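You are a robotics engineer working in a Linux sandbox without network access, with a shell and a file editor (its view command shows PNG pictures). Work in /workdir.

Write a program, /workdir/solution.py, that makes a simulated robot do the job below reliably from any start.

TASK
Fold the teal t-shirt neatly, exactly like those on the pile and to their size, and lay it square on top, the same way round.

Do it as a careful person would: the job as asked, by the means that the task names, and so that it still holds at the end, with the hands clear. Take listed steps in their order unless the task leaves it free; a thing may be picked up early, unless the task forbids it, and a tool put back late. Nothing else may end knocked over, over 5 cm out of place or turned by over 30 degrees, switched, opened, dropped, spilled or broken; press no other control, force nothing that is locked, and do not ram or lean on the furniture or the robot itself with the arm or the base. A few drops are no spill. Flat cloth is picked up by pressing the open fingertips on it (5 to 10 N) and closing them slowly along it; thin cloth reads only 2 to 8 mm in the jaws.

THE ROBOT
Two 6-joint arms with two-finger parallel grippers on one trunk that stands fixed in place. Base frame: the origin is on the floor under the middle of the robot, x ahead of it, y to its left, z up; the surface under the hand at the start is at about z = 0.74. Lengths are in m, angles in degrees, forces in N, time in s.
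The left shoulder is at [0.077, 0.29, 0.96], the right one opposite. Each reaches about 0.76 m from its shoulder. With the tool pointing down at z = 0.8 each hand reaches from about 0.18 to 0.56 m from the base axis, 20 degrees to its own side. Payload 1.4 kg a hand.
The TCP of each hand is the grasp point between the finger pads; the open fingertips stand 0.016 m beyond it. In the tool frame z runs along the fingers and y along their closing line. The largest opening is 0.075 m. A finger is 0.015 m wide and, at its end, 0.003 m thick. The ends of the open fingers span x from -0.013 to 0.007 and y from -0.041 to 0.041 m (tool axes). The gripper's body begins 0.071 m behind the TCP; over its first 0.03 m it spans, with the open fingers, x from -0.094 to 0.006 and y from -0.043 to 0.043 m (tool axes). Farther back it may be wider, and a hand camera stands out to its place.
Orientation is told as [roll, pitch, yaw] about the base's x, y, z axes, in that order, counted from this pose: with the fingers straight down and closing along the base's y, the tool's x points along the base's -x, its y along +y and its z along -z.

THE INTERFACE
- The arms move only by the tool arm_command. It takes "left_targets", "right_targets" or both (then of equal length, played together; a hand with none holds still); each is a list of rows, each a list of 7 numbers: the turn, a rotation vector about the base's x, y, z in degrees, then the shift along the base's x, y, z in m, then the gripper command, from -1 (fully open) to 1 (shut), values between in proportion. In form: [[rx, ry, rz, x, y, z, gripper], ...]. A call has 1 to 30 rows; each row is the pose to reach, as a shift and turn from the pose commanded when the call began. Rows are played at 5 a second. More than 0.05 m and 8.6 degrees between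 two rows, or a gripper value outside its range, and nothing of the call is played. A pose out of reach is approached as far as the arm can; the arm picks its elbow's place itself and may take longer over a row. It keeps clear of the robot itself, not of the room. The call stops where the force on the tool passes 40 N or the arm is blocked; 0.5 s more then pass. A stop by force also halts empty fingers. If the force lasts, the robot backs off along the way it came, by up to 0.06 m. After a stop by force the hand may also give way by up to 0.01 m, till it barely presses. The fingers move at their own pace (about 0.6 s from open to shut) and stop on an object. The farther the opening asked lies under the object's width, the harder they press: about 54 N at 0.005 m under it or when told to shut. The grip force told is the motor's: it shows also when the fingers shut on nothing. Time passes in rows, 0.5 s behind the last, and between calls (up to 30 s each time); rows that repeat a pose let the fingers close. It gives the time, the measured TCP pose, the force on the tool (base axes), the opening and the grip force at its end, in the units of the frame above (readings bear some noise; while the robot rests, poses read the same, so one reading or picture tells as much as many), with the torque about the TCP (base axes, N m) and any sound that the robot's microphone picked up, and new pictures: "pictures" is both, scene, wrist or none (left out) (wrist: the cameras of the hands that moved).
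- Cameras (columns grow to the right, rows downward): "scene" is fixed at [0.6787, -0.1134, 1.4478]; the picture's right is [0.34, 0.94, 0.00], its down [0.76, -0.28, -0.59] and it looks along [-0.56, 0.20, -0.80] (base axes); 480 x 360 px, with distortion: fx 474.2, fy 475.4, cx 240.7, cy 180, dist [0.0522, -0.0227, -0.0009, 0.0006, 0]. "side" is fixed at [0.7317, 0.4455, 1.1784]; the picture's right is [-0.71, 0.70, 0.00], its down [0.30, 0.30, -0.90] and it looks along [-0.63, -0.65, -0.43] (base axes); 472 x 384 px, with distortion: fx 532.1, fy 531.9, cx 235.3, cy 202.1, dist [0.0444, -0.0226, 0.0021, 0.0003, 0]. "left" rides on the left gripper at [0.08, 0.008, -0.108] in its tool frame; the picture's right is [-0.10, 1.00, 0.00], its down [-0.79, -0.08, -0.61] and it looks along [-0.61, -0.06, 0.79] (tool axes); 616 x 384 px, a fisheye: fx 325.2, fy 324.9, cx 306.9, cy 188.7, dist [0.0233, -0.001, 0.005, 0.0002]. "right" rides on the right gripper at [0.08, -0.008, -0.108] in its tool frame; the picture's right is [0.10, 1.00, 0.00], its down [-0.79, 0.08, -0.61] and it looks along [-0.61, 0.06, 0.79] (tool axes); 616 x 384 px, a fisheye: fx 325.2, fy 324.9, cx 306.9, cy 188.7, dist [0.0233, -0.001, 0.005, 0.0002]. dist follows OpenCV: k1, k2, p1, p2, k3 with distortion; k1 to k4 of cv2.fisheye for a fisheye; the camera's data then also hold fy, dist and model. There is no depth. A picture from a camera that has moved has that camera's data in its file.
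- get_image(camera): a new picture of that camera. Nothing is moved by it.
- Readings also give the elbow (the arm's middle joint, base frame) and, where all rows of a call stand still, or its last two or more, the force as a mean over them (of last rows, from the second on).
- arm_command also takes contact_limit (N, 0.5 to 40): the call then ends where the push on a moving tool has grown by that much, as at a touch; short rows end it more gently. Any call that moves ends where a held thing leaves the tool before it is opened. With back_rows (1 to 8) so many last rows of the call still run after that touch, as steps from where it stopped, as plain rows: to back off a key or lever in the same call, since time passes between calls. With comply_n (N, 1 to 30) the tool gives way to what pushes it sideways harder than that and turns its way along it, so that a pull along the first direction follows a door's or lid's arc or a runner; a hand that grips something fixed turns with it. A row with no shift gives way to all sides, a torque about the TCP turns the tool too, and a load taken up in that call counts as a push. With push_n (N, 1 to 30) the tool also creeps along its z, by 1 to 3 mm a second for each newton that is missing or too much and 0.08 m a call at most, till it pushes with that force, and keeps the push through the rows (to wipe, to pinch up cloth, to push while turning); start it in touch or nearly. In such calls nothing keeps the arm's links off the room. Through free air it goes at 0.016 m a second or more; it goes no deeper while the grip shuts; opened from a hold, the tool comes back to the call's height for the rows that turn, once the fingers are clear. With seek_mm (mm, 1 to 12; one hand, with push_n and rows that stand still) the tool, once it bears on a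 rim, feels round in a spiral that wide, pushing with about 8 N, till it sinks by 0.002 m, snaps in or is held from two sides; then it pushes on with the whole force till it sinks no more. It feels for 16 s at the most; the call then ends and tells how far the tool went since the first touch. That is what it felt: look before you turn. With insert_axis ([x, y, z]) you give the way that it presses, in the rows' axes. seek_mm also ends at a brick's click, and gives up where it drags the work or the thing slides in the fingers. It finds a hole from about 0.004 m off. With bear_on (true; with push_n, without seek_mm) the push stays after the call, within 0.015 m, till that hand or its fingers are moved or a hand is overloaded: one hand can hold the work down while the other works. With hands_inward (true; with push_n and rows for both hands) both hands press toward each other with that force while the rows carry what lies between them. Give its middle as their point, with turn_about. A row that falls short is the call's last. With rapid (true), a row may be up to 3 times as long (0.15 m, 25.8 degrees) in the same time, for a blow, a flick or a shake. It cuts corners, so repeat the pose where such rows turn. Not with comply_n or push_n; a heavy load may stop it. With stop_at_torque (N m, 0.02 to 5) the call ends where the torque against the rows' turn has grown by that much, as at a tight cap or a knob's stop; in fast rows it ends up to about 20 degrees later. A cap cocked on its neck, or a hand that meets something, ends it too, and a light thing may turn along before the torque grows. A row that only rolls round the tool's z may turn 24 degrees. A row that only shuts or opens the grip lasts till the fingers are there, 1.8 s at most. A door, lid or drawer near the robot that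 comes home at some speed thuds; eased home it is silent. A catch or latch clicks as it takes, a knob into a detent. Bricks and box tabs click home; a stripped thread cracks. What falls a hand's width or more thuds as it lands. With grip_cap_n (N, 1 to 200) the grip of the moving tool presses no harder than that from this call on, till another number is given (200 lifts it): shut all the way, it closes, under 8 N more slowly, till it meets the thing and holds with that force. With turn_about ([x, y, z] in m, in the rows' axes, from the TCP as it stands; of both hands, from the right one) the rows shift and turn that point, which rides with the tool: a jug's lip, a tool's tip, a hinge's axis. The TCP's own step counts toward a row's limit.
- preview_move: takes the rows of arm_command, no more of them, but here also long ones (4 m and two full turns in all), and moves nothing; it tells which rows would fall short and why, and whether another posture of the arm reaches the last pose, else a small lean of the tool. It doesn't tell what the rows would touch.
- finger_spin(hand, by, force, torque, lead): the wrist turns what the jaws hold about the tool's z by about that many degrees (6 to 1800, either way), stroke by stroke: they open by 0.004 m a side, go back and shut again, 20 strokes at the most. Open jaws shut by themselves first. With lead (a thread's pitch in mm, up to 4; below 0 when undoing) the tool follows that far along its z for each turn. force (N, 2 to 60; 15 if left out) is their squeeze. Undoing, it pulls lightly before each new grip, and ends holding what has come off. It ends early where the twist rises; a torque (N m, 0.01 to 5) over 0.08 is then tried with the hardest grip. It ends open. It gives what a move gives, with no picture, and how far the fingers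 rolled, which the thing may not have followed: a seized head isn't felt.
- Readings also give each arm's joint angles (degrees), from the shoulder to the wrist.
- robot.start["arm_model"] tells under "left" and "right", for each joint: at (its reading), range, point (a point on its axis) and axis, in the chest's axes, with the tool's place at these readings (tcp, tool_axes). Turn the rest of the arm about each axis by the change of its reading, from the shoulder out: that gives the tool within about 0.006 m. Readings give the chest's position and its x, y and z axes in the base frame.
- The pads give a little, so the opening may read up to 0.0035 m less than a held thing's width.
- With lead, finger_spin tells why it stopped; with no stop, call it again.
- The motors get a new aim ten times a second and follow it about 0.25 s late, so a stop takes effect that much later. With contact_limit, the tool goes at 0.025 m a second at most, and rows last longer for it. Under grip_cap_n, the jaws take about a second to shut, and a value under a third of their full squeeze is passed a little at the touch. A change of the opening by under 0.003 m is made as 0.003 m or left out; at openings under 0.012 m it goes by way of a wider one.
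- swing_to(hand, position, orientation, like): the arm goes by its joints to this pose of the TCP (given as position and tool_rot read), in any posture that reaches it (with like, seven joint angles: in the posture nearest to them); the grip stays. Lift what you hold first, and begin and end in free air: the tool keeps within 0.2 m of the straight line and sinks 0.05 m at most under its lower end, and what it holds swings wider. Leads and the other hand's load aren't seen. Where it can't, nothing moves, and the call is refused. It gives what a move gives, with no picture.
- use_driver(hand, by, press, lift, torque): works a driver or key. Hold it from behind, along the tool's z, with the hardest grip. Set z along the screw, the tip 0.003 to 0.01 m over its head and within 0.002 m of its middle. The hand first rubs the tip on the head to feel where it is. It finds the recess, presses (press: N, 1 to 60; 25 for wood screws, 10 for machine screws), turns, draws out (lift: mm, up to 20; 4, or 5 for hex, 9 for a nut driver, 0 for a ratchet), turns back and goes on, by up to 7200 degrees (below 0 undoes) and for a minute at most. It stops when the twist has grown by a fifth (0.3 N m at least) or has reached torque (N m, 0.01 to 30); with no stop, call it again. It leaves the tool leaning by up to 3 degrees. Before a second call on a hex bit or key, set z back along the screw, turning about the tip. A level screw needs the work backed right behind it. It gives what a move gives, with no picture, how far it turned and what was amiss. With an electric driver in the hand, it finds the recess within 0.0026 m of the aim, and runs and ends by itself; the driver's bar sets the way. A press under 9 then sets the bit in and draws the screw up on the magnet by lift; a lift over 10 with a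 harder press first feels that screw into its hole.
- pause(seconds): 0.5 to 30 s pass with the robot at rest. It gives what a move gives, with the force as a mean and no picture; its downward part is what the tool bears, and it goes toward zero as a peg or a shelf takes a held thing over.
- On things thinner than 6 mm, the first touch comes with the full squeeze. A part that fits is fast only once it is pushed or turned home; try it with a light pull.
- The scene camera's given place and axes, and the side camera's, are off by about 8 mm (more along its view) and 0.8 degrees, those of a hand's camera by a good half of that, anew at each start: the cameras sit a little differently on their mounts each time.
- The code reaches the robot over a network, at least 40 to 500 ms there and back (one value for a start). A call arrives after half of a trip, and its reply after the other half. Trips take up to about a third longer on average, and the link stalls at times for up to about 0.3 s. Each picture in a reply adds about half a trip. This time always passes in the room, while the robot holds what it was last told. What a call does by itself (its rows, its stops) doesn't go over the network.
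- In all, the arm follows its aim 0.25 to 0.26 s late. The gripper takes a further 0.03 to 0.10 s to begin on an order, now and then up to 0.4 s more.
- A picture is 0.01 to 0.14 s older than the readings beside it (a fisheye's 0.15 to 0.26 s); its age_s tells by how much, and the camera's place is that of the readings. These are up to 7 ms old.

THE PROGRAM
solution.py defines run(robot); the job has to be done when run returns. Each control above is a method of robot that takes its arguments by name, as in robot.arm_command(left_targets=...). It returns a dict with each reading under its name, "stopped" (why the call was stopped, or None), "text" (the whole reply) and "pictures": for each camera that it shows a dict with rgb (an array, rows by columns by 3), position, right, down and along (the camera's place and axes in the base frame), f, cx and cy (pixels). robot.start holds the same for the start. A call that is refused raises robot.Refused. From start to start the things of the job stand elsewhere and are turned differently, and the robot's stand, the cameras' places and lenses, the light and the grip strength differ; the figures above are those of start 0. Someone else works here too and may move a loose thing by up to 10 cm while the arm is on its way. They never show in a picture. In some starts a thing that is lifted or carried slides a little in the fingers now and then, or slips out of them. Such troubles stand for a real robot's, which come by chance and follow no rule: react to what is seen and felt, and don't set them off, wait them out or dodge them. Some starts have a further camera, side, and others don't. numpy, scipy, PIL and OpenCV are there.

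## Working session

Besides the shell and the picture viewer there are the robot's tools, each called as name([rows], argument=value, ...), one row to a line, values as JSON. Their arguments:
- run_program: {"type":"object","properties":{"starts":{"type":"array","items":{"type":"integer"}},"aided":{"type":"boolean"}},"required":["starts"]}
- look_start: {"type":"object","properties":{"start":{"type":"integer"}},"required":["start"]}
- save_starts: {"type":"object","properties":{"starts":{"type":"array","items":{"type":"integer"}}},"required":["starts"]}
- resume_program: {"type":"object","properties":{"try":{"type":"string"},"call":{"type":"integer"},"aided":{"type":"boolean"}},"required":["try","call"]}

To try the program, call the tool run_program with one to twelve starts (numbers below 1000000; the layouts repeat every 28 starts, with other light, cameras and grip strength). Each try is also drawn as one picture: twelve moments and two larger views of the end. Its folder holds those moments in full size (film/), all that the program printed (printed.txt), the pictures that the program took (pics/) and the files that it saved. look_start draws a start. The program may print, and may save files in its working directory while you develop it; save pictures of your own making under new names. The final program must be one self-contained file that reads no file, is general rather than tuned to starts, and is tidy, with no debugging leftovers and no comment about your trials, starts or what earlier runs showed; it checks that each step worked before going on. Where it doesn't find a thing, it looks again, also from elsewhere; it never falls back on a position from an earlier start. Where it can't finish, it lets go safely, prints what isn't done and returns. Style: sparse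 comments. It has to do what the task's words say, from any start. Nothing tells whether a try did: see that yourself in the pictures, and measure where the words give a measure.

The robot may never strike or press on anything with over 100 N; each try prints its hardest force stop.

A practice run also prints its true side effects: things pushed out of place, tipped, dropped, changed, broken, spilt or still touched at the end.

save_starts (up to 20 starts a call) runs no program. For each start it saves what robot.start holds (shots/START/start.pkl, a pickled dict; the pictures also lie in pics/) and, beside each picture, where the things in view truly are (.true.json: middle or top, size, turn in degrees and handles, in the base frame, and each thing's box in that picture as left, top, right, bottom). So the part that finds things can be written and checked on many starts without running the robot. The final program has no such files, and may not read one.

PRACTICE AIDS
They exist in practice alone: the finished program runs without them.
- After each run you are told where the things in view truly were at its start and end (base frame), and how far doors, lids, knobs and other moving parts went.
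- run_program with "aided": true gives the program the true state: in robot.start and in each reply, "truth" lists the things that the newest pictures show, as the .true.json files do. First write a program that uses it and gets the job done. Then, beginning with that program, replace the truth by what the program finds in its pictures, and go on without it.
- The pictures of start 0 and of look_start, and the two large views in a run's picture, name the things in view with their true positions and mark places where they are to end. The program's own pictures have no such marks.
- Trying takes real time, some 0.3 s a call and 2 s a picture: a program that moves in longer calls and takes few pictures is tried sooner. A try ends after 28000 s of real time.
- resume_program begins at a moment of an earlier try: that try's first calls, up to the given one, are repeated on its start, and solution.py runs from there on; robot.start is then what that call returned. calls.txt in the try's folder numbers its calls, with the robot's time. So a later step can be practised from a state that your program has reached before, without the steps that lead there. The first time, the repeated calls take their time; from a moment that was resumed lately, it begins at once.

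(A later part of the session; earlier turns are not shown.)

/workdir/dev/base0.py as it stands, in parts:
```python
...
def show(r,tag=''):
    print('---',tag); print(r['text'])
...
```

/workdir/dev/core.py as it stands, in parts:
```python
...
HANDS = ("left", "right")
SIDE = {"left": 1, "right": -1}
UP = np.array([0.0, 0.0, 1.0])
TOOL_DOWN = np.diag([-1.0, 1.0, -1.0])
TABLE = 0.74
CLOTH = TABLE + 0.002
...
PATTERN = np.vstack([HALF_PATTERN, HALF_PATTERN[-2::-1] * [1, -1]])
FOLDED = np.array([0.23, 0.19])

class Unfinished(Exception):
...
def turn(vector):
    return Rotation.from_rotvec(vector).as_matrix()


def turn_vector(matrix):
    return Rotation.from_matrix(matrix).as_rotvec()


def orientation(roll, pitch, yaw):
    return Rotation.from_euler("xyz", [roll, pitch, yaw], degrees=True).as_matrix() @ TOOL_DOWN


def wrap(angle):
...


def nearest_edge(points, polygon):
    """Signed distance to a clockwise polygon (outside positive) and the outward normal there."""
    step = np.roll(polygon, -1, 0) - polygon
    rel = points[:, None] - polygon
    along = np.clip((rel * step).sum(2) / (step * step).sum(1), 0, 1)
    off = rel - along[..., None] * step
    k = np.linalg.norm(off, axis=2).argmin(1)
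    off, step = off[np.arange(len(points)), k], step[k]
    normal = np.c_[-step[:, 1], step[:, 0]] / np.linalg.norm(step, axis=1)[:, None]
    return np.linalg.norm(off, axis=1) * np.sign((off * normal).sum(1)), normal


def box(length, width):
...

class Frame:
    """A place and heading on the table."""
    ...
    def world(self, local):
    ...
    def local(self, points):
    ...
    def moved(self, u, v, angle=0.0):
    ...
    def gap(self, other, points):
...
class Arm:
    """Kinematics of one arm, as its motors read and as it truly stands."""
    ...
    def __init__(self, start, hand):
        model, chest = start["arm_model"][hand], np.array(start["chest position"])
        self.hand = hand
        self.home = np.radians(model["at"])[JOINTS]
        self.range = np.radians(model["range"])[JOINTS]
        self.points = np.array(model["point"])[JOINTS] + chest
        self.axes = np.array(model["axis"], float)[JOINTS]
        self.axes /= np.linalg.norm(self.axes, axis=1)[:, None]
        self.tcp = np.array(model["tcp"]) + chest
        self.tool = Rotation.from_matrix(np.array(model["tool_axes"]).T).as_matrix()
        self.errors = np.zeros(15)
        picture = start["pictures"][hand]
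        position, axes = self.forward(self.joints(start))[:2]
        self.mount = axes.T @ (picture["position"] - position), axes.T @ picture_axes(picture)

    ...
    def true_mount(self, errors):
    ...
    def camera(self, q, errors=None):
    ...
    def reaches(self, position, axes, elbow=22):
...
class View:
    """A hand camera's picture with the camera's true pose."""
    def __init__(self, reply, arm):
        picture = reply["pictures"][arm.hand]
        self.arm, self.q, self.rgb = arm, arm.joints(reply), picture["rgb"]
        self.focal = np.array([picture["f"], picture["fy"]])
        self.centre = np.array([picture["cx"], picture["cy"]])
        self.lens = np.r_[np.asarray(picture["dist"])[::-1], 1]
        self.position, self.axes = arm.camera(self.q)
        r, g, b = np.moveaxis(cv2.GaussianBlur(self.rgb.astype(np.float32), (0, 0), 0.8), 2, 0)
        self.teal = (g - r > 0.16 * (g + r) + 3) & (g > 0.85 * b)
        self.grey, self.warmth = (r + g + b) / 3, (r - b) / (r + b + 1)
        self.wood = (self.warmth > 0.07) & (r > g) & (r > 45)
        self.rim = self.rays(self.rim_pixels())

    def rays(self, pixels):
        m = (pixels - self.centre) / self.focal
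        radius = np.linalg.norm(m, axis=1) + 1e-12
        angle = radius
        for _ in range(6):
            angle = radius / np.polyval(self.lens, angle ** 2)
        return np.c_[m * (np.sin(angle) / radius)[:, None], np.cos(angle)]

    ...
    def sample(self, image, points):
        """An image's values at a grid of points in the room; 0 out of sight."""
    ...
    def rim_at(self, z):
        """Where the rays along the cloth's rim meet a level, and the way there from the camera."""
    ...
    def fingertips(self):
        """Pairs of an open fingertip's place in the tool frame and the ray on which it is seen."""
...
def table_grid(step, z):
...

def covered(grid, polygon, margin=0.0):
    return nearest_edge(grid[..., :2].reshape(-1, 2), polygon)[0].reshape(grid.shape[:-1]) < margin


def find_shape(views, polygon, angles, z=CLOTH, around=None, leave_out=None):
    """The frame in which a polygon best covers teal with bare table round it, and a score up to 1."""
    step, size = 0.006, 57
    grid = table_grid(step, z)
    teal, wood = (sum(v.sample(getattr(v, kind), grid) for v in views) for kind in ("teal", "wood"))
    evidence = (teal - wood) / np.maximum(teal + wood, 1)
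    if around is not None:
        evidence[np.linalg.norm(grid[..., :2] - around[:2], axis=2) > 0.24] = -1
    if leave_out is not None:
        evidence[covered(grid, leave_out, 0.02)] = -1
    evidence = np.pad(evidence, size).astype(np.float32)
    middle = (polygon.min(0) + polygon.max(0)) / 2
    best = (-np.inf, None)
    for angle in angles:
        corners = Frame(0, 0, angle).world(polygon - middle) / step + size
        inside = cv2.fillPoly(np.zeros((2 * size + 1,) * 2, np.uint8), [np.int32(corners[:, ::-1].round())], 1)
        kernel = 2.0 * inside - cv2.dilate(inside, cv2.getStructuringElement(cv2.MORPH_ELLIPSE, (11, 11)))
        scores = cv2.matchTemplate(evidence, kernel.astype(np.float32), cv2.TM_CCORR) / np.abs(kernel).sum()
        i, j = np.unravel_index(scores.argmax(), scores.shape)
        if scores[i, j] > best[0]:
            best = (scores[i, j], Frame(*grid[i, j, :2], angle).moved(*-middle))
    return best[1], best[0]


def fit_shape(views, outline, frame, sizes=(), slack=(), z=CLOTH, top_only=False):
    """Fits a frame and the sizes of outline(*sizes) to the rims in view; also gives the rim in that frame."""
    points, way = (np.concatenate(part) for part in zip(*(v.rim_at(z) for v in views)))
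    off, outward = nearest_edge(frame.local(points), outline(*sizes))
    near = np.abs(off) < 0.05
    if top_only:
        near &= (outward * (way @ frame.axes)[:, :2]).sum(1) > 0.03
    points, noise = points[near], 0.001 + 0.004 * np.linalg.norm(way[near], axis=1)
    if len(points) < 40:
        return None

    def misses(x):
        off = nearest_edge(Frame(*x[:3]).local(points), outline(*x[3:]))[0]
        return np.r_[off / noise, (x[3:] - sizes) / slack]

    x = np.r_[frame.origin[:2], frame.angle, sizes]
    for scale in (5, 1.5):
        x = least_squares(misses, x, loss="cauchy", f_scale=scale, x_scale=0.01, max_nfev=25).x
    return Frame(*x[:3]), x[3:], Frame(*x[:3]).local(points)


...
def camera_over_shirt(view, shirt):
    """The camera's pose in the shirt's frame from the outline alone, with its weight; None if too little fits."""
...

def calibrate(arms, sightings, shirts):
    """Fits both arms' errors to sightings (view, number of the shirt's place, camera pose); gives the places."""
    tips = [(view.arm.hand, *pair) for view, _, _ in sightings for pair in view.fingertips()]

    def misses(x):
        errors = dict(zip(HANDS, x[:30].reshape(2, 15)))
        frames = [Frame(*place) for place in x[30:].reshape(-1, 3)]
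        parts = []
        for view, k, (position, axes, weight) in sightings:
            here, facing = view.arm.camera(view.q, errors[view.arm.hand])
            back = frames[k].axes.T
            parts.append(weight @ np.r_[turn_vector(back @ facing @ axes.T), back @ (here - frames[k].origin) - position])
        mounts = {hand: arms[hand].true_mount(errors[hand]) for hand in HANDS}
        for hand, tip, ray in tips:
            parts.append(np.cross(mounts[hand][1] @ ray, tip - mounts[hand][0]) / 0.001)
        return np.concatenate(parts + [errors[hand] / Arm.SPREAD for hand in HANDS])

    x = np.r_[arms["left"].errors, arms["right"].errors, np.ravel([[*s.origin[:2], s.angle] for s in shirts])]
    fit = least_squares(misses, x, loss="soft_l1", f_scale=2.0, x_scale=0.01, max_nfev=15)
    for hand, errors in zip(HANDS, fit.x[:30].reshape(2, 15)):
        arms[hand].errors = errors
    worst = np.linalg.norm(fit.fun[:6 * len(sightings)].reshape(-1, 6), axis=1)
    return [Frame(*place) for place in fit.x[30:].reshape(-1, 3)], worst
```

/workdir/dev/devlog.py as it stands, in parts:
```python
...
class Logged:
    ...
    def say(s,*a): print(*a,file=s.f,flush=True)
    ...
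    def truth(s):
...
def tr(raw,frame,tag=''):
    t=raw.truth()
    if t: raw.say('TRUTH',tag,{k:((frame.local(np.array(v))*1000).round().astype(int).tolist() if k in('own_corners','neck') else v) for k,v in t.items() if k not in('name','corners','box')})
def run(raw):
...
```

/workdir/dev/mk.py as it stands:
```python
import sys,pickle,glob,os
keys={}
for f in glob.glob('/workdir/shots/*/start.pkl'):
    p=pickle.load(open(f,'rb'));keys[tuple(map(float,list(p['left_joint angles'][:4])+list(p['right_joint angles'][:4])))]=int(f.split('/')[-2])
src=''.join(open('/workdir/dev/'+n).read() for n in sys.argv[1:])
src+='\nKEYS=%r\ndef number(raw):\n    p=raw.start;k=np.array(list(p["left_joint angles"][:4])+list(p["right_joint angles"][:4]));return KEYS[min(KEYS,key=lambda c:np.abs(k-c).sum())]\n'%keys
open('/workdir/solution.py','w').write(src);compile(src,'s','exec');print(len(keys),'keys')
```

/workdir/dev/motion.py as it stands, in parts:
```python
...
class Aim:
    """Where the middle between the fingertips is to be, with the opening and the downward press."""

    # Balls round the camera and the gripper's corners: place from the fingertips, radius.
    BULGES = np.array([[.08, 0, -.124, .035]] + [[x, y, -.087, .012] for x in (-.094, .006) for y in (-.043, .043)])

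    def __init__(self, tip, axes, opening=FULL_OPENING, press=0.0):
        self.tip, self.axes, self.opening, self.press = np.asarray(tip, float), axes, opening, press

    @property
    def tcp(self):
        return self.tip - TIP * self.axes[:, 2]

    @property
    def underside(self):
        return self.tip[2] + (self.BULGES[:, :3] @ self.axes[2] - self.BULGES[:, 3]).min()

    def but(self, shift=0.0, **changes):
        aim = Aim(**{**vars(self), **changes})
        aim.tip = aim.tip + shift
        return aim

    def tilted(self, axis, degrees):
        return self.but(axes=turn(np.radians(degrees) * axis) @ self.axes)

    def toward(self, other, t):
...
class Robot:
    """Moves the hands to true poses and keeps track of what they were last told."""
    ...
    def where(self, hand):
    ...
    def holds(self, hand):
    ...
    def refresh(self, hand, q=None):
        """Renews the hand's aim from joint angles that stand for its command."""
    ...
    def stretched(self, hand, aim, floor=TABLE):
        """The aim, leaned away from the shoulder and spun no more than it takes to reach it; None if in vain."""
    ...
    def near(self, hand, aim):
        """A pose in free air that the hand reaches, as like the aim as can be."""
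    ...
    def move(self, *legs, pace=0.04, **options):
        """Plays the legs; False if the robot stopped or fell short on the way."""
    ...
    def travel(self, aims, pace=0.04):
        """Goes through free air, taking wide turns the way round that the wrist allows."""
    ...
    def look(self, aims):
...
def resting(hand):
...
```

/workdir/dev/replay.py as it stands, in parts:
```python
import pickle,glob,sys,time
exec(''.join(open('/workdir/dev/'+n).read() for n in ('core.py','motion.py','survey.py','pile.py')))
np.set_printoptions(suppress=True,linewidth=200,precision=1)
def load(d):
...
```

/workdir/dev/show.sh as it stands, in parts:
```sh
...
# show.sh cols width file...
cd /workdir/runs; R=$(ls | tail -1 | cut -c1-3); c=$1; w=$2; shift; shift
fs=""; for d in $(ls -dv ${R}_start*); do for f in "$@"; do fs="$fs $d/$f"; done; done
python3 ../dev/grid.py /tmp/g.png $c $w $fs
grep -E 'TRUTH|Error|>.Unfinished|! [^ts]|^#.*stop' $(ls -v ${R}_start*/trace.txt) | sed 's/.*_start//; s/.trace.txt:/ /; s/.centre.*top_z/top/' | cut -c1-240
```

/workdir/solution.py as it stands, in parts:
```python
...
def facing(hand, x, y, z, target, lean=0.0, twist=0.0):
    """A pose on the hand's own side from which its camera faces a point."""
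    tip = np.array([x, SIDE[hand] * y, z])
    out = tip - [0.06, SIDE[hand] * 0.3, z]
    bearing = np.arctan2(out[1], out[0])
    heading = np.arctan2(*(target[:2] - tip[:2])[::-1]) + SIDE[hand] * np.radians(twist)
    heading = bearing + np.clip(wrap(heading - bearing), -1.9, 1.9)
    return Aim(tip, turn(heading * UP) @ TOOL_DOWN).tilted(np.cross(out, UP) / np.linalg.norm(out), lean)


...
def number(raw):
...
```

View /tmp/g.png

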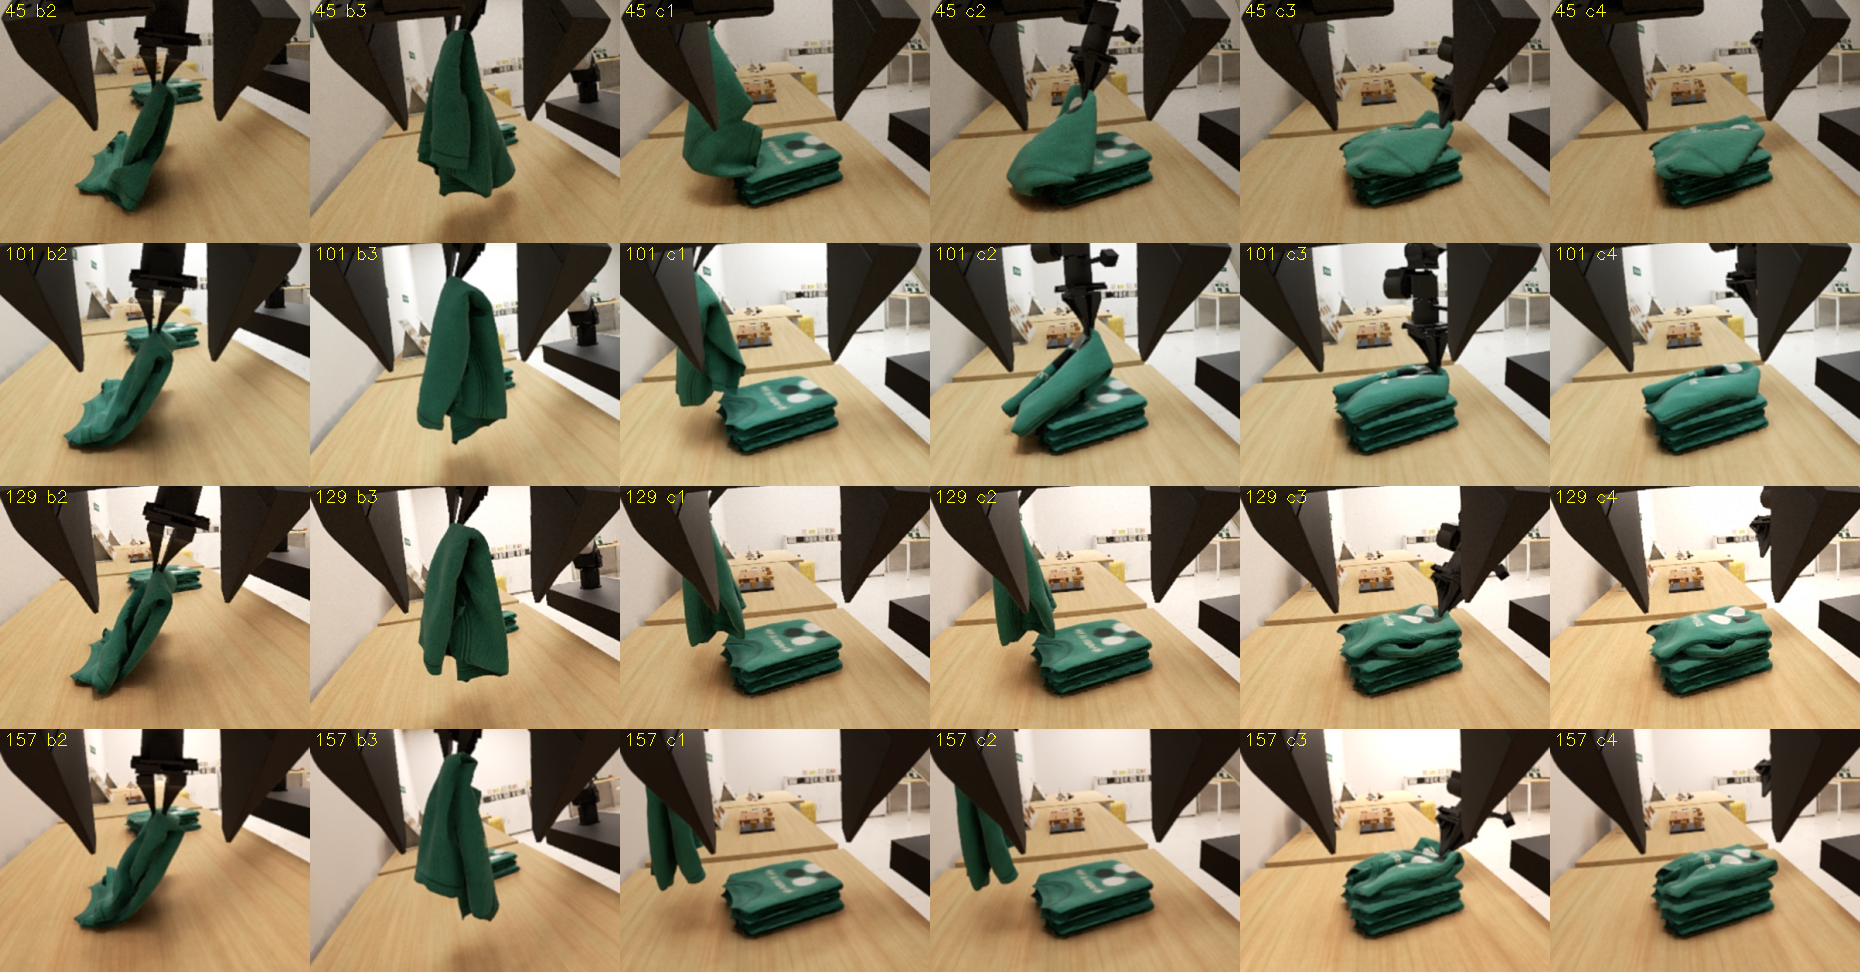

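```bash
cd /workdir/dev; python3 - <<'E'
s=open('core.py').read()
s=s.replace('''    return np.linalg.norm(off, axis=1) * np.sign((off * normal).sum(1)), normal
''','''    return np.linalg.norm(off, axis=1) * np.where(inside, -1, 1), normal
''')
s=s.replace('''    k = np.linalg.norm(off, axis=2).argmin(1)
''','''    beside = (rel[..., 1] < 0) != (rel[..., 1] < step[:, 1])
    ahead = (rel[..., 1] * step[:, 0] - rel[..., 0] * step[:, 1]) * step[:, 1] > 0
    inside = (beside & ahead).sum(1) % 2 == 1
    k = np.linalg.norm(off, axis=2).argmin(1)
''')
a=s.index('def covered(');b=s.index('def fit_shape(')
s=s[:a]+'''def covered(grid, polygon, margin=0.0):
    return nearest_edge(grid[..., :2].reshape(-1, 2), polygon)[0].reshape(grid.shape[:-1]) < margin


class Cover:
    """A map of one level: 1 where the views show teal cloth, -1 where the table, 0 where neither."""

    STEP = 0.006

    def __init__(self, views, z, leave_out=None):
        self.grid = table_grid(self.STEP, z)
        teal, wood = (sum(v.sample(getattr(v, kind), self.grid) for v in views) for kind in ("teal", "wood"))
        self.cloth = (teal - wood) / np.maximum(teal + wood, 1)
        if leave_out is not None:
            self.cloth[covered(self.grid, leave_out, 0.02) & (self.cloth > 0)] = 0

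    def find(self, polygon, degrees):
        """The frame in which a polygon best covers cloth with bare table round it, and a score up to 1."""
        size, middle = 57, (polygon.min(0) + polygon.max(0)) / 2
        cloth, best = np.pad(self.cloth, size).astype(np.float32), (None, -np.inf)
        for angle in np.radians(degrees):
            corners = Frame(0, 0, angle).world(polygon - middle) / self.STEP + size
            inside = cv2.fillPoly(np.zeros((2 * size + 1,) * 2, np.uint8), [np.int32(corners[:, ::-1].round())], 1)
            kernel = 2.0 * inside - cv2.dilate(inside, cv2.getStructuringElement(cv2.MORPH_ELLIPSE, (11, 11)))
            scores = cv2.matchTemplate(cloth, kernel.astype(np.float32), cv2.TM_CCORR) / np.abs(kernel).sum()
            i, j = np.unravel_index(scores.argmax(), scores.shape)
            if scores[i, j] > best[1]:
                best = Frame(*self.grid[i, j, :2], angle).moved(*-middle), scores[i, j]
        return best

    def misfit(self, polygon):
        """The area of bare table inside a polygon and of cloth round it."""
        off = nearest_edge(self.grid[..., :2].reshape(-1, 2), polygon)[0].reshape(self.cloth.shape)
        wrong = (off < -0.01) & (self.cloth < -0.5) | (off > 0.01) & (off < 0.2) & (self.cloth > 0.5)
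        return wrong.sum() * self.STEP ** 2


'''+s[b:]
s=s.replace('''def fit_shape(views, outline, frame, sizes=(), slack=(), z=CLOTH, top_only=False):
    """Fits a frame and the sizes of outline(*sizes) to the rims in view; also gives the rim in that frame."""
    points, way = (np.concatenate(part) for part in zip(*(v.rim_at(z) for v in views)))
''','''def rims(views, z, leave_out=None):
    points, way = (np.concatenate(part) for part in zip(*(v.rim_at(z) for v in views)))
    keep = slice(None) if leave_out is None else ~covered(points, leave_out, 0.015)
    return points[keep], way[keep]


def fit_shape(rim, outline, frame, sizes=(), slack=(), top_only=False):
    """Fits a frame and the sizes of outline(*sizes) to rim points; None if there are too few."""
    points, way = rim
''')
s=s.replace("    return Frame(*x[:3]), x[3:], Frame(*x[:3]).local(points)\n","    return Frame(*x[:3]), x[3:]\n")
s=s.replace("FOLDED = np.array([0.23, 0.19])","FOLDED = np.array([0.21, 0.18])")
open('core.py','w').write(s)
E
cat > pile.py <<'E'


# ---------------------------------------------------------------- the pile and the table

class Pile:
    """The pile's top shirt: a frame at the middle of its lower fold that points to the collar, its size and height."""

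    def __init__(self, frame, size, top):
        self.frame, self.size, self.top = frame, size, top
        self.middle = frame.at(size[0] / 2, 0, top)
        self.outline = frame.world(box(*size))

    def shadow(self, views):
        """The outline of the table's part that the pile hides from these views."""
        corners = [self.outline] + [v.position[:2] + (self.outline - v.position[:2]) * (v.position[2] - TABLE)
                                    / max(v.position[2] - self.top, 0.05) for v in views]
        return cv2.convexHull(np.vstack(corners).astype(np.float32), clockwise=True)[:, 0].astype(float)


def side_of(point):
    return "left" if point[1] > 0 else "right"


def print_on(view, points):
    """Where white print shows among points on teal cloth."""
    red = view.sample(view.rgb[..., 0], points)
    return (red > 2 * np.median(red) + 15) & (view.sample(view.warmth, points) < 0.8 * np.median(view.warmth[view.wood]))


def views_over(robot, middle):
    """Two views down on a place, from either side of it."""
    hand = side_of(middle)
    out = middle - robot.arms[hand].points[0]
    frame = Frame(*middle[:2], np.arctan2(out[1], out[0]))
    return [robot.look({hand: Aim(frame.at(0, s * 0.02, middle[2] + 0.19), frame.tool(-90 * s, -8))})[0]
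            for s in (SIDE[hand], -SIDE[hand])]


def level_of(views, middle):
    """The height at which two views of a place agree best."""
    span = np.arange(-0.07, 0.07, 0.002)

    def likeness(z):
        a, b = (v.sample(v.grey, Frame(*middle[:2], 0).grid(span, span, z)) for v in views)
        both = (a > 0) & (b > 0)
        return np.corrcoef(a[both], b[both])[0, 1] if both.mean() > 0.2 else -1

    return max(np.arange(TABLE + 0.01, TABLE + 0.16, 0.002), key=likeness)


def measure_pile(views, middle, shirt):
    """The pile from two views down on it; None if it does not show."""
    top = level_of(views, middle)
    frame, score = Cover(views, top - 0.01, shirt).find(box(*FOLDED), np.arange(-90, 90, 4))
    fit = fit_shape(rims(views, top - 0.006), box, frame, FOLDED, (0.003, 0.003), top_only=True)
    note("pile", score, top, fit and fit[1])  # dev
    if score < 0.5 or fit is None:
        return None
    frame, size = fit
    u, v = np.arange(0.015, size[0] - 0.015, 0.002), np.arange(-0.07, 0.07, 0.002)
    ink = sum(print_on(view, frame.grid(u, v, top)) for view in views).sum(1)
    if ink @ (u - size[0] / 2) > 0:  # the print lies below the collar, toward the fold
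        frame = frame.moved(size[0], 0, np.pi)
    return Pile(frame, size, top)


def find_pile(robot, views, shirt):
    """Looks for the pile beside the shirt's outline, from farther out each time."""
    for y, yaw in ((0.36, 10), (0.5, 35), (0.2, 0)):
        views += robot.look({hand: Aim([0.28, SIDE[hand] * y, 1.0], orientation(0, 0, SIDE[hand] * yaw)) for hand in HANDS})
        frame, score = Cover(views, TABLE + 0.04, shirt).find(box(*FOLDED), np.arange(-90, 90, 10))
        middle = frame.at(FOLDED[0] / 2, 0, TABLE + 0.06)
        pile = score > 0.35 and measure_pile(views_over(robot, middle), middle, shirt)
        if pile:
            return pile
    raise Unfinished("the pile was not found")


class Table:
    """How far each place lies inside the table's top."""

    STEP = 0.005

    def __init__(self, views, shirt):
        grid, votes = table_grid(self.STEP, TABLE), 0
        for view in views:
            warm = view.warmth > 0.6 * np.percentile(view.warmth[view.wood], 75)
            kind = np.where(view.teal, 1, np.where(warm, 1, -1) * (view.grey > 70))
            votes = votes + view.sample(kind, grid) / np.linalg.norm(grid - view.position, axis=2) ** 3
        top = cv2.morphologyEx(np.uint8((votes > 0) | covered(grid, shirt)), cv2.MORPH_CLOSE, np.ones((5, 5), np.uint8))
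        self.corner, self.depths = grid[0, 0, :2], self.STEP * cv2.distanceTransform(top, cv2.DIST_L2, 3)

    def depth(self, points):
        cells = np.clip(np.round((points - self.corner) / self.STEP).astype(int), 0, np.array(self.depths.shape) - 1)
        return self.depths[cells[..., 0], cells[..., 1]]
E
cat > survey.py <<'E'


# ---------------------------------------------------------------- finding the shirt

# Hand poses for the calibration: x, y on the hand's side, z, lean, twist.
SURVEY = [(.27, .14, .98, 0, 0), (.30, .11, .86, 0, 10), (.40, .27, .90, 0, 0), (.53, .24, .90, 25, 0), (.27, .20, .90, 18, -15)]


def facing(hand, target, x, y, z, lean, twist):
    """A pose on the hand's own side from which its camera faces a point."""
    tip = np.array([x, SIDE[hand] * y, z])
    out = tip - [0.06, SIDE[hand] * 0.3, z]
    bearing = np.arctan2(out[1], out[0])
    heading = np.arctan2(*(target[:2] - tip[:2])[::-1]) + SIDE[hand] * np.radians(twist)
    heading = bearing + np.clip(wrap(heading - bearing), -1.9, 1.9)
    return Aim(tip, turn(heading * UP) @ TOOL_DOWN).tilted(np.cross(out, UP) / np.linalg.norm(out), lean)


def survey(robot):
    """Finds the flat shirt and calibrates both arms on its outline; gives its frame and the views."""
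    views = [View(robot.reply, arm) for arm in robot.arms.values()]
    for y in (0.14, 0.3, 0.2, None):
        shirt, score = Cover(views, CLOTH).find(PATTERN, np.arange(-180, 180, 6))
        if score > 0.5:
            for pose in SURVEY:
                views += robot.look({hand: facing(hand, shirt.at(0.2, 0), *pose) for hand in HANDS})
            shirt = calibrate(robot.arms, views, shirt)
            for hand in HANDS:
                robot.refresh(hand)
            if shirt:
                return shirt, views
        if y:
            views = robot.look({hand: Aim([0.28, SIDE[hand] * y, 1.0], TOOL_DOWN) for hand in HANDS})
    raise Unfinished("no flat teal t-shirt was found")


def flat():
    return PATTERN


def one_side(low, high):
    return np.vstack([[0, low], [SHOULDER, high], PATTERN[7:]])


def both_sides(start, low, high, collar):
    return np.vstack([[start, low], [SHOULDER, high], PATTERN[7:12] + [0, collar], [SHOULDER, -high], [start, -low]])


# The stages of the fold: outline, its sizes and their slack, the height of the rim.
STAGES = {"flat": (flat, (), (), CLOTH),
          "one side": (one_side, (.093, .093), (.005, .005), CLOTH + .002),
          "strip": (both_sides, (0, .093, .093, 0), (.003, .005, .005, .003), CLOTH + .006),
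          "packet": (both_sides, (.21, .093, .093, 0), (.008, .005, .005, .003), CLOTH + .011)}


class Shirt:
    """The shirt as it lies: its stage, the frame of its flat pattern and its outline in that frame."""

    def __init__(self, stage, frame, sizes=()):
        self.stage, self.frame, self.sizes = stage, frame, sizes
        self.shape, self.level = STAGES[stage][0](*sizes), STAGES[stage][3]
        self.outline = frame.world(self.shape)

    def still_there(self, views, pile):
        off = np.abs(nearest_edge(rims(views, self.level, pile.shadow(views))[0][:, :2], self.outline)[0])
        note("still", (off < 0.015).sum(), (off < 0.12).sum())  # dev
        return (off < 0.015).sum() >= 0.6 * (off < 0.12).sum()


def recognise(views, pile, angle):
    """The stage that fits the views best, and the area that does not fit it."""
    hidden, found = pile.shadow(views), []
    for stage, (outline, sizes, slack, level) in STAGES.items():
        cover = Cover(views, level, hidden)
        frame, score = cover.find(outline(*sizes), np.degrees(angle) + np.arange(-40, 41, 4))
        fit = score > 0.3 and fit_shape(rims(views, level, hidden), outline, frame, sizes, slack)
        if fit:
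            shirt = Shirt(stage, *fit)
            found.append((shirt, cover.misfit(shirt.outline)))
    note("stages", [(s.stage, round(m * 1e4)) for s, m in found])  # dev
    return min(found, key=lambda pair: pair[1], default=(None, np.inf))


def overview(robot, frame, u=0.19):
    return robot.look({hand: Aim(frame.at(u, side * 0.19, 0.97), frame.tool(-80 * side)) for hand, side in SIDE.items()})


def locate(robot, pile, frame):
    """Looks at the shirt where it should be, then again over where it is."""
    for u in (0.19, 0.19, 0.08, 0.28):
        views = overview(robot, frame, u)
        shirt, misfit = recognise(views, pile, frame.angle)
        picture(views, shirt, frame)  # dev
        if shirt and misfit < 0.012 and shirt.frame.gap(frame, shirt.shape) < 0.08:
            return shirt
        frame = shirt.frame if shirt else frame
    raise Unfinished("the shirt does not lie as any stage of the fold should")
E
python3 - <<'E'
s=open('/workdir/dev/core.py').read()
s=s.replace("FOLDED = np","SHOULDER, NECK = 0.421, 0.427\nFOLDED = np")
a=s.index('def calibrate(')
s=s[:a]+'''def calibrate(arms, views, shirt):
    """Fits both arms' errors and the shirt's frame to the views; None if they disagree."""
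    sightings = [(view, pose) for view in views if (pose := camera_over_shirt(view, shirt))]
    tips = [(view.arm.hand, *pair) for view in views for pair in view.fingertips()]

    def misses(x):
        errors, frame = dict(zip(HANDS, x[:30].reshape(2, 15))), Frame(*x[30:])
        parts = []
        for view, (position, axes, weight) in sightings:
            here, facing = view.arm.camera(view.q, errors[view.arm.hand])
            turned = turn_vector(frame.axes.T @ facing @ axes.T)
            parts.append(weight @ np.r_[turned, frame.axes.T @ (here - frame.origin) - position])
        mounts = {hand: arms[hand].true_mount(errors[hand]) for hand in HANDS}
        for hand, tip, ray in tips:
            parts.append(np.cross(mounts[hand][1] @ ray, tip - mounts[hand][0]) / 0.001)
        return np.concatenate(parts + [errors[hand] / Arm.SPREAD for hand in HANDS])

    x = np.r_[np.zeros(30), shirt.origin[:2], shirt.angle]
    fit = least_squares(misses, x, loss="soft_l1", f_scale=2.0, x_scale=0.01, max_nfev=15)
    errors = np.linalg.norm(fit.fun[:6 * len(sightings)].reshape(-1, 6), axis=1)
    agreeing = [view.arm.hand for (view, _), error in zip(sightings, errors) if error < 6]
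    note("calibration", errors.round(1))  # dev
    if min(agreeing.count(hand) for hand in HANDS) < 3 or (errors > 15).sum() > 1:
        return None
    for hand, errors in zip(HANDS, fit.x[:30].reshape(2, 15)):
        arms[hand].errors = errors
    return Frame(*fit.x[30:])
'''
s=s.replace('''        self.position, self.axes = arm.camera(self.q)
''','')
s=s.replace('''    def rays(self, pixels):''','''    @property
    def position(self):
        return self.arm.camera(self.q)[0]

    @property
    def axes(self):
        return self.arm.camera(self.q)[1]

    def rays(self, pixels):''')
open('/workdir/dev/core.py','w').write(s)
E
cat > job.py <<'E'


# ---------------------------------------------------------------- making room

CUFF = np.array([0.325, 0.218])  # where the inner finger presses to pinch a sleeve
HAND_ROOM = box(0.40, 0.52)
NEAREST_PINCH = 0.27  # nearer than this the hands meet the robot's own stand


def strain(robot, table, pile, places, angle, slack=0.0):
    """How far the arms must stretch to fold a shirt with its hem at each place; infinite without room for it."""
    def at(points):
        return places[:, None] + Frame(0, 0, angle).world(points)

    border = np.vstack([np.linspace(a, b, 12) for a, b in zip(HAND_ROOM, np.roll(HAND_ROOM, -1, 0))])
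    beside = np.abs(pile.frame.local(at(border)) - [pile.size[0] / 2, 0]) - pile.size / 2
    room = ((np.linalg.norm(np.maximum(beside, 0), axis=2).min(1) > 0.03 - slack)
            & (table.depth(at(PATTERN)).min(1) > 0.025 - slack)
            & (at([[0.04, 0.075], [0.04, -0.075]])[..., 0].min(1) > NEAREST_PINCH + 0.012 - slack))
    cost = 0.01 * angle ** 2
    for hand, side in SIDE.items():
        spots = at(np.array([CUFF, [CUFF[0], -0.02], [0.37, 0.075]]) * [1, side])
        cost = cost + (np.maximum(np.linalg.norm(spots - robot.arms[hand].points[0, :2], axis=2) - 0.47, 0) ** 2).sum(1)
    return np.where(room, cost, np.inf)


def best_place(robot, table, pile):
    places = Frame(0, 0, 0).grid(np.arange(0.2, 0.42, 0.005), np.arange(-0.25, 0.25, 0.01), 0)[..., :2].reshape(-1, 2)
    angles = np.radians(np.arange(-20, 21, 4))
    costs = np.array([strain(robot, table, pile, places, angle) for angle in angles])
    i, j = np.unravel_index(costs.argmin(), costs.shape)
    if np.isinf(costs[i, j]):
        raise Unfinished("there is no room to fold the shirt")
    return Frame(*places[j], angles[i]), costs[i, j]


def touching(robot, hand, frame, u, v, yaw=0, least=0):
    """A pose with both fingertips on the cloth that leans no more than it takes to get there."""
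    for lean in range(least, 43, 3):
        aim = Aim(frame.at(u, v, TABLE + 0.001 + 0.005 * np.sin(np.radians(lean))), frame.tool(yaw, lean))
        if robot.reaches(hand, aim):
            return aim
    raise Unfinished(f"the {hand} hand cannot reach the shirt")


def each(aims, shift=0.0, rows=1, **changes):
    return {**{hand: aim.but(shift, **changes) for hand, aim in aims.items()}, "rows": rows}


def approach(robot, shirt, pile, aims):
    """Brings the hands over their aims; False if the shirt is no longer under them."""
    over = {hand: aim.but(0.07 * UP) for hand, aim in aims.items()}
    arrived = robot.travel({hand: over.get(hand, resting(hand)) for hand in HANDS})
    return arrived and shirt.still_there(robot.views(*aims), pile)


def slide(robot, shirt, pile, goal):
    """Presses the shirt with both open hands and slides it to a frame."""
    start = shirt.frame
    spots = np.array([[P.get("su", 0.15), 0.11], [P.get("su", 0.15), -0.11]])
    frames = [Frame(*(start.origin + t * (goal.origin - start.origin))[:2], start.angle + t * wrap(goal.angle - start.angle))
              for t in np.linspace(0, 1, int(start.gap(goal, spots) / 0.015) + 3)]
    path = [{hand: touching(robot, hand, frame, *spot) for hand, spot in zip(HANDS, spots)} for frame in frames]
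    if approach(robot, shirt, pile, path[0]):
        robot.move(each(path[0], 0.007 * UP, 2), each(path[0], rows=2, press=4), *[each(aims, press=4) for aims in path], {})
        now = {hand: robot.aims[hand].but(press=0) for hand in HANDS}
        robot.move(each(now, 0.005 * UP, 2), each(now, 0.08 * UP))


# ---------------------------------------------------------------- folding

def pinch(robot, shirt, pile, aims, outward, span, force=6):
    """Presses one finger of each hand on its aim and draws the other up to it from outward; False if any holds nothing."""
    wide = {hand: aim.but(outward[hand] * span / 2, opening=span) for hand, aim in aims.items()}
    shut = {hand: aim.but(outward[hand] * 0.002, opening=0) for hand, aim in aims.items()}
    if not approach(robot, shirt, pile, wide):
        return False
    done = robot.move(each(wide, 0.006 * UP, 3), each(wide, rows=2, press=force), {}, each(shut, rows=4, press=force), {"rows": 2})
    if done and all(robot.holds(hand) for hand in aims):
        return True
    robot.move(each(wide, rows=3), each(wide, 0.08 * UP))
    return False


def swing(robot, starts, ends, height, rows, fullness):
    """Carries the pinches over in an arc."""
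    legs = []
    for t in np.linspace(0, 1, rows + 1)[1:]:
        k = (t + (1 - np.cos(t * np.pi)) / 2) / 2
        legs.append({})
        for hand, start in starts.items():
            aim = start.toward(ends[hand], k).but(opening=0)
            rise = (ends[hand].tip[2] - start.tip[2]) * (min(1, 3.5 * t) - k)
            legs[-1][hand] = aim.but(UP * (rise + height * abs(np.sin(t * np.pi)) ** fullness))
    return robot.move(*legs, pace=0.048)


def let_go(robot, onward, sweep, opening, lift=0.08):
    """Opens the pinches and strokes their tufts flat with the trailing finger."""
    aims = {hand: robot.aims[hand].but(opening=opening, press=0) for hand in onward}
    for shift, up, rows in ((opening / 2 - 0.002, 0, 2), (sweep, 0, 3), (sweep - 0.01, lift, 3)):
        yield {**{hand: aim.but(onward[hand] * shift + up * UP) for hand, aim in aims.items()}, "rows": rows}


def fold_side(robot, shirt, pile, hand):
    """Takes a sleeve by its cuff and lays that side of the shirt over the back."""
    side, frame = SIDE[hand], shirt.frame
    outward = side * frame.axes[:, 1]
    start = touching(robot, hand, frame, CUFF[0], side * CUFF[1])
    crease = pile.size[1] / 2 + P.get("vf", 0.011)
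    end = start.but(tip=frame.at(CUFF[0] + P.get("du", 0), side * (2 * crease - CUFF[1]), TABLE + 0.014))
    for sweep in (0.045, 0.03, 0.01):
        farthest = robot.stretched(hand, end.but(-outward * sweep))
        if farthest:
            break
    else:
        raise Unfinished(f"the {hand} hand cannot reach across the shirt")
    note("side", hand, sweep, np.degrees(np.arccos(-farthest.axes[2, 2])).round(), np.degrees(np.arccos(-start.axes[2, 2])).round())  # dev
    if pinch(robot, shirt, pile, {hand: start}, {hand: outward}, 0.044):
        swing(robot, {hand: start}, {hand: end.but(axes=farthest.axes)}, P.get("sH", 0.035), P.get("sn", 10), 0.6)
        robot.move(*let_go(robot, {hand: -outward}, sweep, 0.02))


def fold_hem(robot, shirt, pile):
    """Takes the hem in both hands and lays it on the shoulders."""
    frame, (hem, low, high, _) = shirt.frame, shirt.sizes
    onward, bite = frame.axes[:, 0], P.get("d", 0.04)
    crease = NECK - pile.size[0] - P.get("long", 0.008)
    starts, ends = {}, {}
    for hand, side in SIDE.items():
        starts[hand] = touching(robot, hand, frame, hem + bite, side * (low - P.get("inset", 0.018)), -90 * side, P.get("lean", 33))
        ends[hand] = starts[hand].but(tip=frame.at(2 * crease - hem - bite - 0.036, side * (high - P.get("inset2", 0.02)), TABLE + P.get("zend", 0.027)))
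        tilts = (ends[hand].tilted(-frame.axes[:, 1], tilt) for tilt in range(P.get("tilt", 0), 50, 3))
        ends[hand] = next((aim for aim in tilts if robot.reaches(hand, aim.but(0.04 * onward))), None)
        if ends[hand] is None:
            raise Unfinished(f"the {hand} hand cannot reach the shoulders")
    if pinch(robot, shirt, pile, starts, dict.fromkeys(HANDS, -onward), bite + P.get("out", 0.014), 5):
        swing(robot, starts, ends, P.get("H", 0.12), 14, 0.7)
        robot.move(*let_go(robot, dict.fromkeys(HANDS, onward), 0.04, P.get("op", 0.03)))


# ---------------------------------------------------------------- onto the pile

def take_packet(robot, shirt, pile, hand):
    """Grips the middle of the packet's lower fold and lifts it till it hangs; gives the hand's lean, None if it is empty."""
    frame, span = shirt.frame.moved(shirt.sizes[0], 0), P.get("w", 0.06)
    onward, across, tilt = frame.axes[:, 0], frame.axes[:, 1], P.get("rho", 20)
    closing = turn(-np.radians(tilt) * across) @ onward
    bite = span * closing @ onward * P.get("deep", 0.85)
    for lean in range(0, 31, 3):
        tool = Aim(frame.at(0, 0, CLOTH + 0.005 * np.sin(np.radians(lean))), frame.tool(-90 * SIDE[hand], lean)).tilted(-across, tilt)
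        if robot.reaches(hand, tool.but(onward * bite)):
            break
    wide, shut = tool.but(closing * span / 2 - 0.003 * onward, opening=span), tool.but(onward * bite, opening=0)
    behind = {hand: wide.but(-0.012 * onward)}
    note("pick lean", lean)  # dev
    if not approach(robot, shirt, pile, behind):
        return None
    done = robot.move(each(behind, 0.008 * UP, 3), each(behind, rows=2, press=3), {hand: wide.but(press=3), "rows": 2}, {},
                      {hand: shut.but(press=3), "rows": 5}, {"rows": 2})
    if not done or not robot.holds(hand):
        robot.move({hand: wide, "rows": 3}, each(behind, 0.1 * UP))
        return None
    return lean


def lay_path(robot, pile, hand, lean):
    """Poses that trail the hanging packet from beyond the pile's collar end to its lower fold."""
    frame, path = pile.frame, []
    for u, z, wanted in P.get("path", [(.29, .24, 10), (.27, .20, 10), (.21, .12, 25), (.14, .06, 30), (.08, .035, 30), (.028, .02, 30)]):
        upright = Aim(frame.at(u, 0, pile.top + z), frame.tool(90 * SIDE[hand], lean), 0)
        choices = sorted(((tilt, yaw) for tilt in range(-10, 81, 5) for yaw in range(-20, 21, 10)),
                         key=lambda c: abs(c[0] - wanted) + 3 * abs(c[1]))
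        aims = (upright.tilted(-frame.axes[:, 1], tilt).tilted(UP, yaw) for tilt, yaw in choices)
        path.append(next((aim for aim in aims if robot.reaches(hand, aim, pile.top)), None))
        if path[-1] is None:
            raise Unfinished("the pile is out of reach")
    note("lay", [int(np.degrees(np.arccos(-a.axes[2, 2]))) for a in path])  # dev
    return path


def carry(robot, shirt, pile):
    hand = side_of(pile.middle)
    lean = take_packet(robot, shirt, pile, hand)
    if lean is None:
        return False
    path = lay_path(robot, pile, hand, lean)
    grip, height = robot.aims[hand].but(press=0), path[0].tip[2] + 0.015
    base = robot.arms[hand].points[0]
    inward = (base - grip.tip) * [1, 1, 0]
    upright = Aim(grip.tip, shirt.frame.tool(-90 * SIDE[hand], lean), 0)
    lifted = [robot.near(hand, upright.but(shift)) for shift in (0.13 * UP, (height - grip.tip[2]) * UP + 0.1 * inward / np.linalg.norm(inward))]
    robot.move({hand: grip.but(0.03 * UP), "rows": 2}, *[{hand: aim} for aim in lifted])
    hanging(robot, hand, pile, "hang")  # dev
    between = (lifted[1].tip + path[0].tip) / 2
    between += (base - between) * [1, 1, 0] * max(0, 1 - 0.42 / np.linalg.norm((base - between)[:2]))
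    turned = robot.near(hand, Aim(between, pile.frame.tool(0, lean), 0))
    robot.move({hand: turned}, {hand: path[0]}, pace=0.035)
    hanging(robot, hand, pile, "ready")  # dev
    robot.move(*[{hand: aim} for aim in path[1:]], pace=P.get("pace", 0.049))
    robot.move(*let_go(robot, {hand: -pile.frame.axes[:, 0]}, 0.04, 0.035, 0.1))
    return True


def fold_and_stack(robot):
    frame, views = survey(robot)
    pile = find_pile(robot, views, frame.world(PATTERN))
    table = Table(views, frame.world(PATTERN))
    goal, least = best_place(robot, table, pile)
    note("goal", goal.origin, np.degrees(goal.angle).round(), least)  # dev
    slides = 0
    for _ in range(9):
        shirt = locate(robot, pile, frame)
        frame = shirt.frame
        cost = strain(robot, table, pile, frame.origin[None, :2], frame.angle, 0.012)[0]
        note("SHIRT", shirt.stage, (goal.local(frame.origin) * 1e3).round(), np.degrees(frame.angle - goal.angle).round(1), (np.array(shirt.sizes) * 1e3).round(), round(cost, 3))  # dev
        if shirt.stage == "flat" and cost > least + 0.02 and slides < 3:
            slide(robot, shirt, pile, goal)
            frame, slides = goal, slides + 1
        elif shirt.stage in ("flat", "one side"):
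            fold_side(robot, shirt, pile, "left" if shirt.stage == "flat" else "right")
        elif shirt.stage == "strip":
            fold_hem(robot, shirt, pile)
        elif P.get("stop") or carry(robot, shirt, pile):
            break
    if not P.get("stop"): ending(robot, pile)  # dev
E
cat > hooks.py <<'E'

P={};RAW=[];SHOTS={}
def note(*a): RAW[0].say('>',*a)
def rect(view,frame,z,u0,u1,half,res=0.00125,lines=()):
    g=frame.grid(np.arange(u1,u0,-res),np.arange(half,-half,-res),z);im=view.sample(view.rgb,g).astype(np.uint8)[:,:,::-1].copy()
    for l in lines: cv2.polylines(im,[np.int32(np.c_[half-l[:,1],u1-l[:,0]]/res)],True,(0,0,255),1)
    return im
def picture(views,shirt,frame):
    st=shirt.stage if shirt else 'none';f=shirt.frame if shirt else frame;z=shirt.level+0.004 if shirt else CLOTH;L=[shirt.shape] if shirt else []
    u0,half={'packet':(0.16,0.14),'strip':(-0.04,0.14)}.get(st,(-0.04,0.3));res=0.001 if st=='packet' else 0.0016
    a,b=(rect(v,f,z,u0,0.47,half,res,L) for v in views);k=a.shape[1]//2;im=np.hstack([a[:,:k],b[:,k:]])
    cv2.imwrite(st.replace(' ','')+'.png',im);SHOTS[st]=im;t=RAW[0].truth()
    if t and st in('strip','packet'): note('TRUE',st,t['top_z'],(f.local(np.array(t['own_corners']+[t['neck']]))*1e3).round().astype(int).tolist())
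def eye(robot,h,p,target,lean):
    p=np.array(p);return robot.near(h,Aim(p,turn(np.arctan2(*(target-p)[1::-1])*UP)@orientation(0,-lean,0)))
def snapu(robot,h,name):
    r=robot.robot.get_image(camera=h);SHOTS[name]=r['pictures'][h]['rgb'][::-1,::-1,::-1][60:,128:488].copy()
def hanging(robot,hand,pile,name):
    if not P.get('watch'): return
    if name=='hang': return
    a=robot.aims[hand].tip
    robot.travel({'left':eye(robot,'left',[0.25,-0.02,0.98],a,50)});snapu(robot,'left',name)
def ending(robot,pile):
    h=side_of(pile.middle);views=views_over(robot,pile.middle+0.02*UP);top=level_of(views,pile.middle)
    B=[box(*pile.size)];SHOTS['end']=np.hstack([rect(v,pile.frame,pile.top+0.02,-0.05,0.26,0.14,0.001,B) for v in views])
    m=pile.middle;robot.travel({h:robot.near(h,Aim([0.25,-0.5,1.05],TOOL_DOWN))})
    robot.travel({'left':eye(robot,'left',[m[0]+0.02,max(m[1]+0.24,-0.17),0.87],m,42)});snapu(robot,'left','side')
    t=RAW[0].truth()
    if t:
        p=max([t for _,_,r in RAW[0].log for t in r.get('truth') or [] if t['name'].startswith('folded')][::-1],key=lambda t:t['centre'][2])
        f=Frame(*p['centre'][:2],np.radians(p['yaw']+90));L=lambda k:(f.local(np.array(t[k]))*1e3).round().astype(int).tolist()
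        note('TRUE end top',t['top_z'],'c',L('centre'),'neck',L('neck'),'cor',L('corners'),'own',L('own_corners'),t['lies_open'],'pile',(f.local(pile.middle)*1e3).round(),round(top-pile.top,3))
def sheet():
    ims=[SHOTS[k] for k in('flat','strip','packet','ready','end','side') if k in SHOTS]
    if ims: cv2.imwrite('sheet.png',np.hstack([cv2.resize(i,(int(i.shape[1]*260/i.shape[0]),260),interpolation=cv2.INTER_AREA) for i in ims]))
def experiment(raw):
    RAW.append(raw);P.update(VARIANTS.get(None,{}));P.update(VARIANTS.get(number(raw),{}))
    try: fold_and_stack(Robot(raw))
    finally: sheet()
E
echo 'VARIANTS={}' > var.py
cat > b.sh <<'E'
cd /workdir/dev; python3 mk.py core.py motion.py pile.py survey.py job.py devlog.py hooks.py var.py
E
cat > sheets.py <<'E'
import sys,glob,os,re,cv2,numpy as np
R=sorted(os.listdir('/workdir/runs'))[-1][:3];pat=sys.argv[1] if len(sys.argv)>1 else 'TRUE end|SHIRT (strip|packet)'
ds=sorted(glob.glob(f'/workdir/runs/{R}_start*'),key=lambda d:int(d.split('start')[1]));ims=[]
for d in ds:
    n=d.split('start')[1]
    if os.path.exists(d+'/trace.txt'):
        for l in open(d+'/trace.txt'):
            if re.search(pat+r'|Error|>.Unfinished|! [^ts]|^#.*(stop|force|block)',l): print(n,l.strip()[:210])
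    if os.path.exists(d+'/sheet.png'):
        im=cv2.imread(d+'/sheet.png');cv2.putText(im,n,(3,18),0,0.7,(0,0,255),2);ims.append(im)
w=max(i.shape[1] for i in ims);c=max(1,2000//w);ims=[np.pad(i,((0,2),(0,w-i.shape[1]),(0,0))) for i in ims]
while len(ims)%c: ims.append(ims[0]*0)
cv2.imwrite('/tmp/g.png',np.vstack([np.hstack(ims[i:i+c]) for i in range(0,len(ims),c)]))
E
chmod +x b.sh; ./b.sh
cat > t10.py <<'E'
import pickle,time
exec(''.join(open('/workdir/dev/'+n).read() for n in ('core.py','motion.py','pile.py','survey.py','job.py')))
P={};note=lambda *a:None
np.set_printoptions(suppress=True,linewidth=200,precision=3)
class Fake:
    def __init__(s,st): s.start=st
for s in range(10):
    log=pickle.load(open(f'../runs/018_start{s}/log.pkl','rb'));robot=Robot(Fake(log[0][2]));t=time.time()
    VV=[[View(r,robot.arms[h]) for h in HANDS if h in r['pictures']] for _,_,r in log if r.get('pictures')];V=sum(VV[:7],[])
    f,sc=Cover(VV[0],CLOTH).find(PATTERN,np.arange(-180,180,6));f=calibrate(robot.arms,V[:12],f)
    g,sc2=Cover(V,TABLE+0.04,f.world(PATTERN)).find(box(*FOLDED),np.arange(-90,90,10));m=g.at(0.105,0,0.8)
    pile=measure_pile(VV[7]+VV[8],m,f.world(PATTERN));table=Table(V,f.world(PATTERN));goal,c=best_place(robot,table,pile)
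    sh,mis=recognise(VV[1],pile,f.angle)
    print(s,'%.2f %.2f'%(sc,sc2),pile.middle,pile.size,goal.origin[:2],np.degrees(goal.angle).round(),'%.3f'%c,sh.stage,mis*1e4,'%.4f'%sh.frame.gap(f,PATTERN),len(lay_path(robot,pile,'right',0)),'t %.1f'%(time.time()-t))
E
python3 t10.py
```

```text
40 keys
0 0.87 0.60 [ 0.359 -0.43   0.796] [0.209 0.176] [0.245 0.   ] 0.0 0.072 flat 0.0 0.0013 6 t 3.1
1 0.74 0.74 [ 0.383 -0.304  0.796] [0.211 0.181] [0.26 0.14] -12.0 0.092 flat 0.36 0.0020 6 t 3.1
2 0.64 0.71 [ 0.565 -0.273  0.806] [0.204 0.178] [0.28 0.13] 0.0 0.151 flat 51.120000000000005 0.0007 6 t 3.1
3 0.79 0.65 [ 0.346 -0.4    0.798] [0.206 0.18 ] [0.245 0.02 ] 0.0 0.073 flat 33.480000000000004 0.0017 6 t 3.0
4 0.71 0.74 [ 0.39  -0.347  0.796] [0.207 0.178] [0.245 0.06 ] 0.0 0.079 flat 0.0 0.0013 6 t 3.0
5 0.90 0.74 [ 0.323 -0.324  0.794] [0.208 0.178] [0.25 0.09] -4.0 0.085 flat 0.0 0.0022 6 t 2.7
6 0.82 0.64 [ 0.513 -0.464  0.796] [0.208 0.178] [0.245 0.   ] 0.0 0.072 flat 0.0 0.0014 6 t 3.4
7 0.78 0.78 [ 0.419 -0.329  0.798] [0.209 0.179] [0.245 0.09 ] 0.0 0.087 flat 0.0 0.0026 6 t 3.1
8 0.77 0.73 [ 0.493 -0.307  0.806] [0.202 0.179] [0.245 0.09 ] 0.0 0.087 flat 0.0 0.0015 6 t 3.1
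9 0.71 0.67 [ 0.509 -0.336  0.798] [0.205 0.18 ] [0.245 0.06 ] 0.0 0.079 flat 61.56 0.0027 6 t 2.9
```

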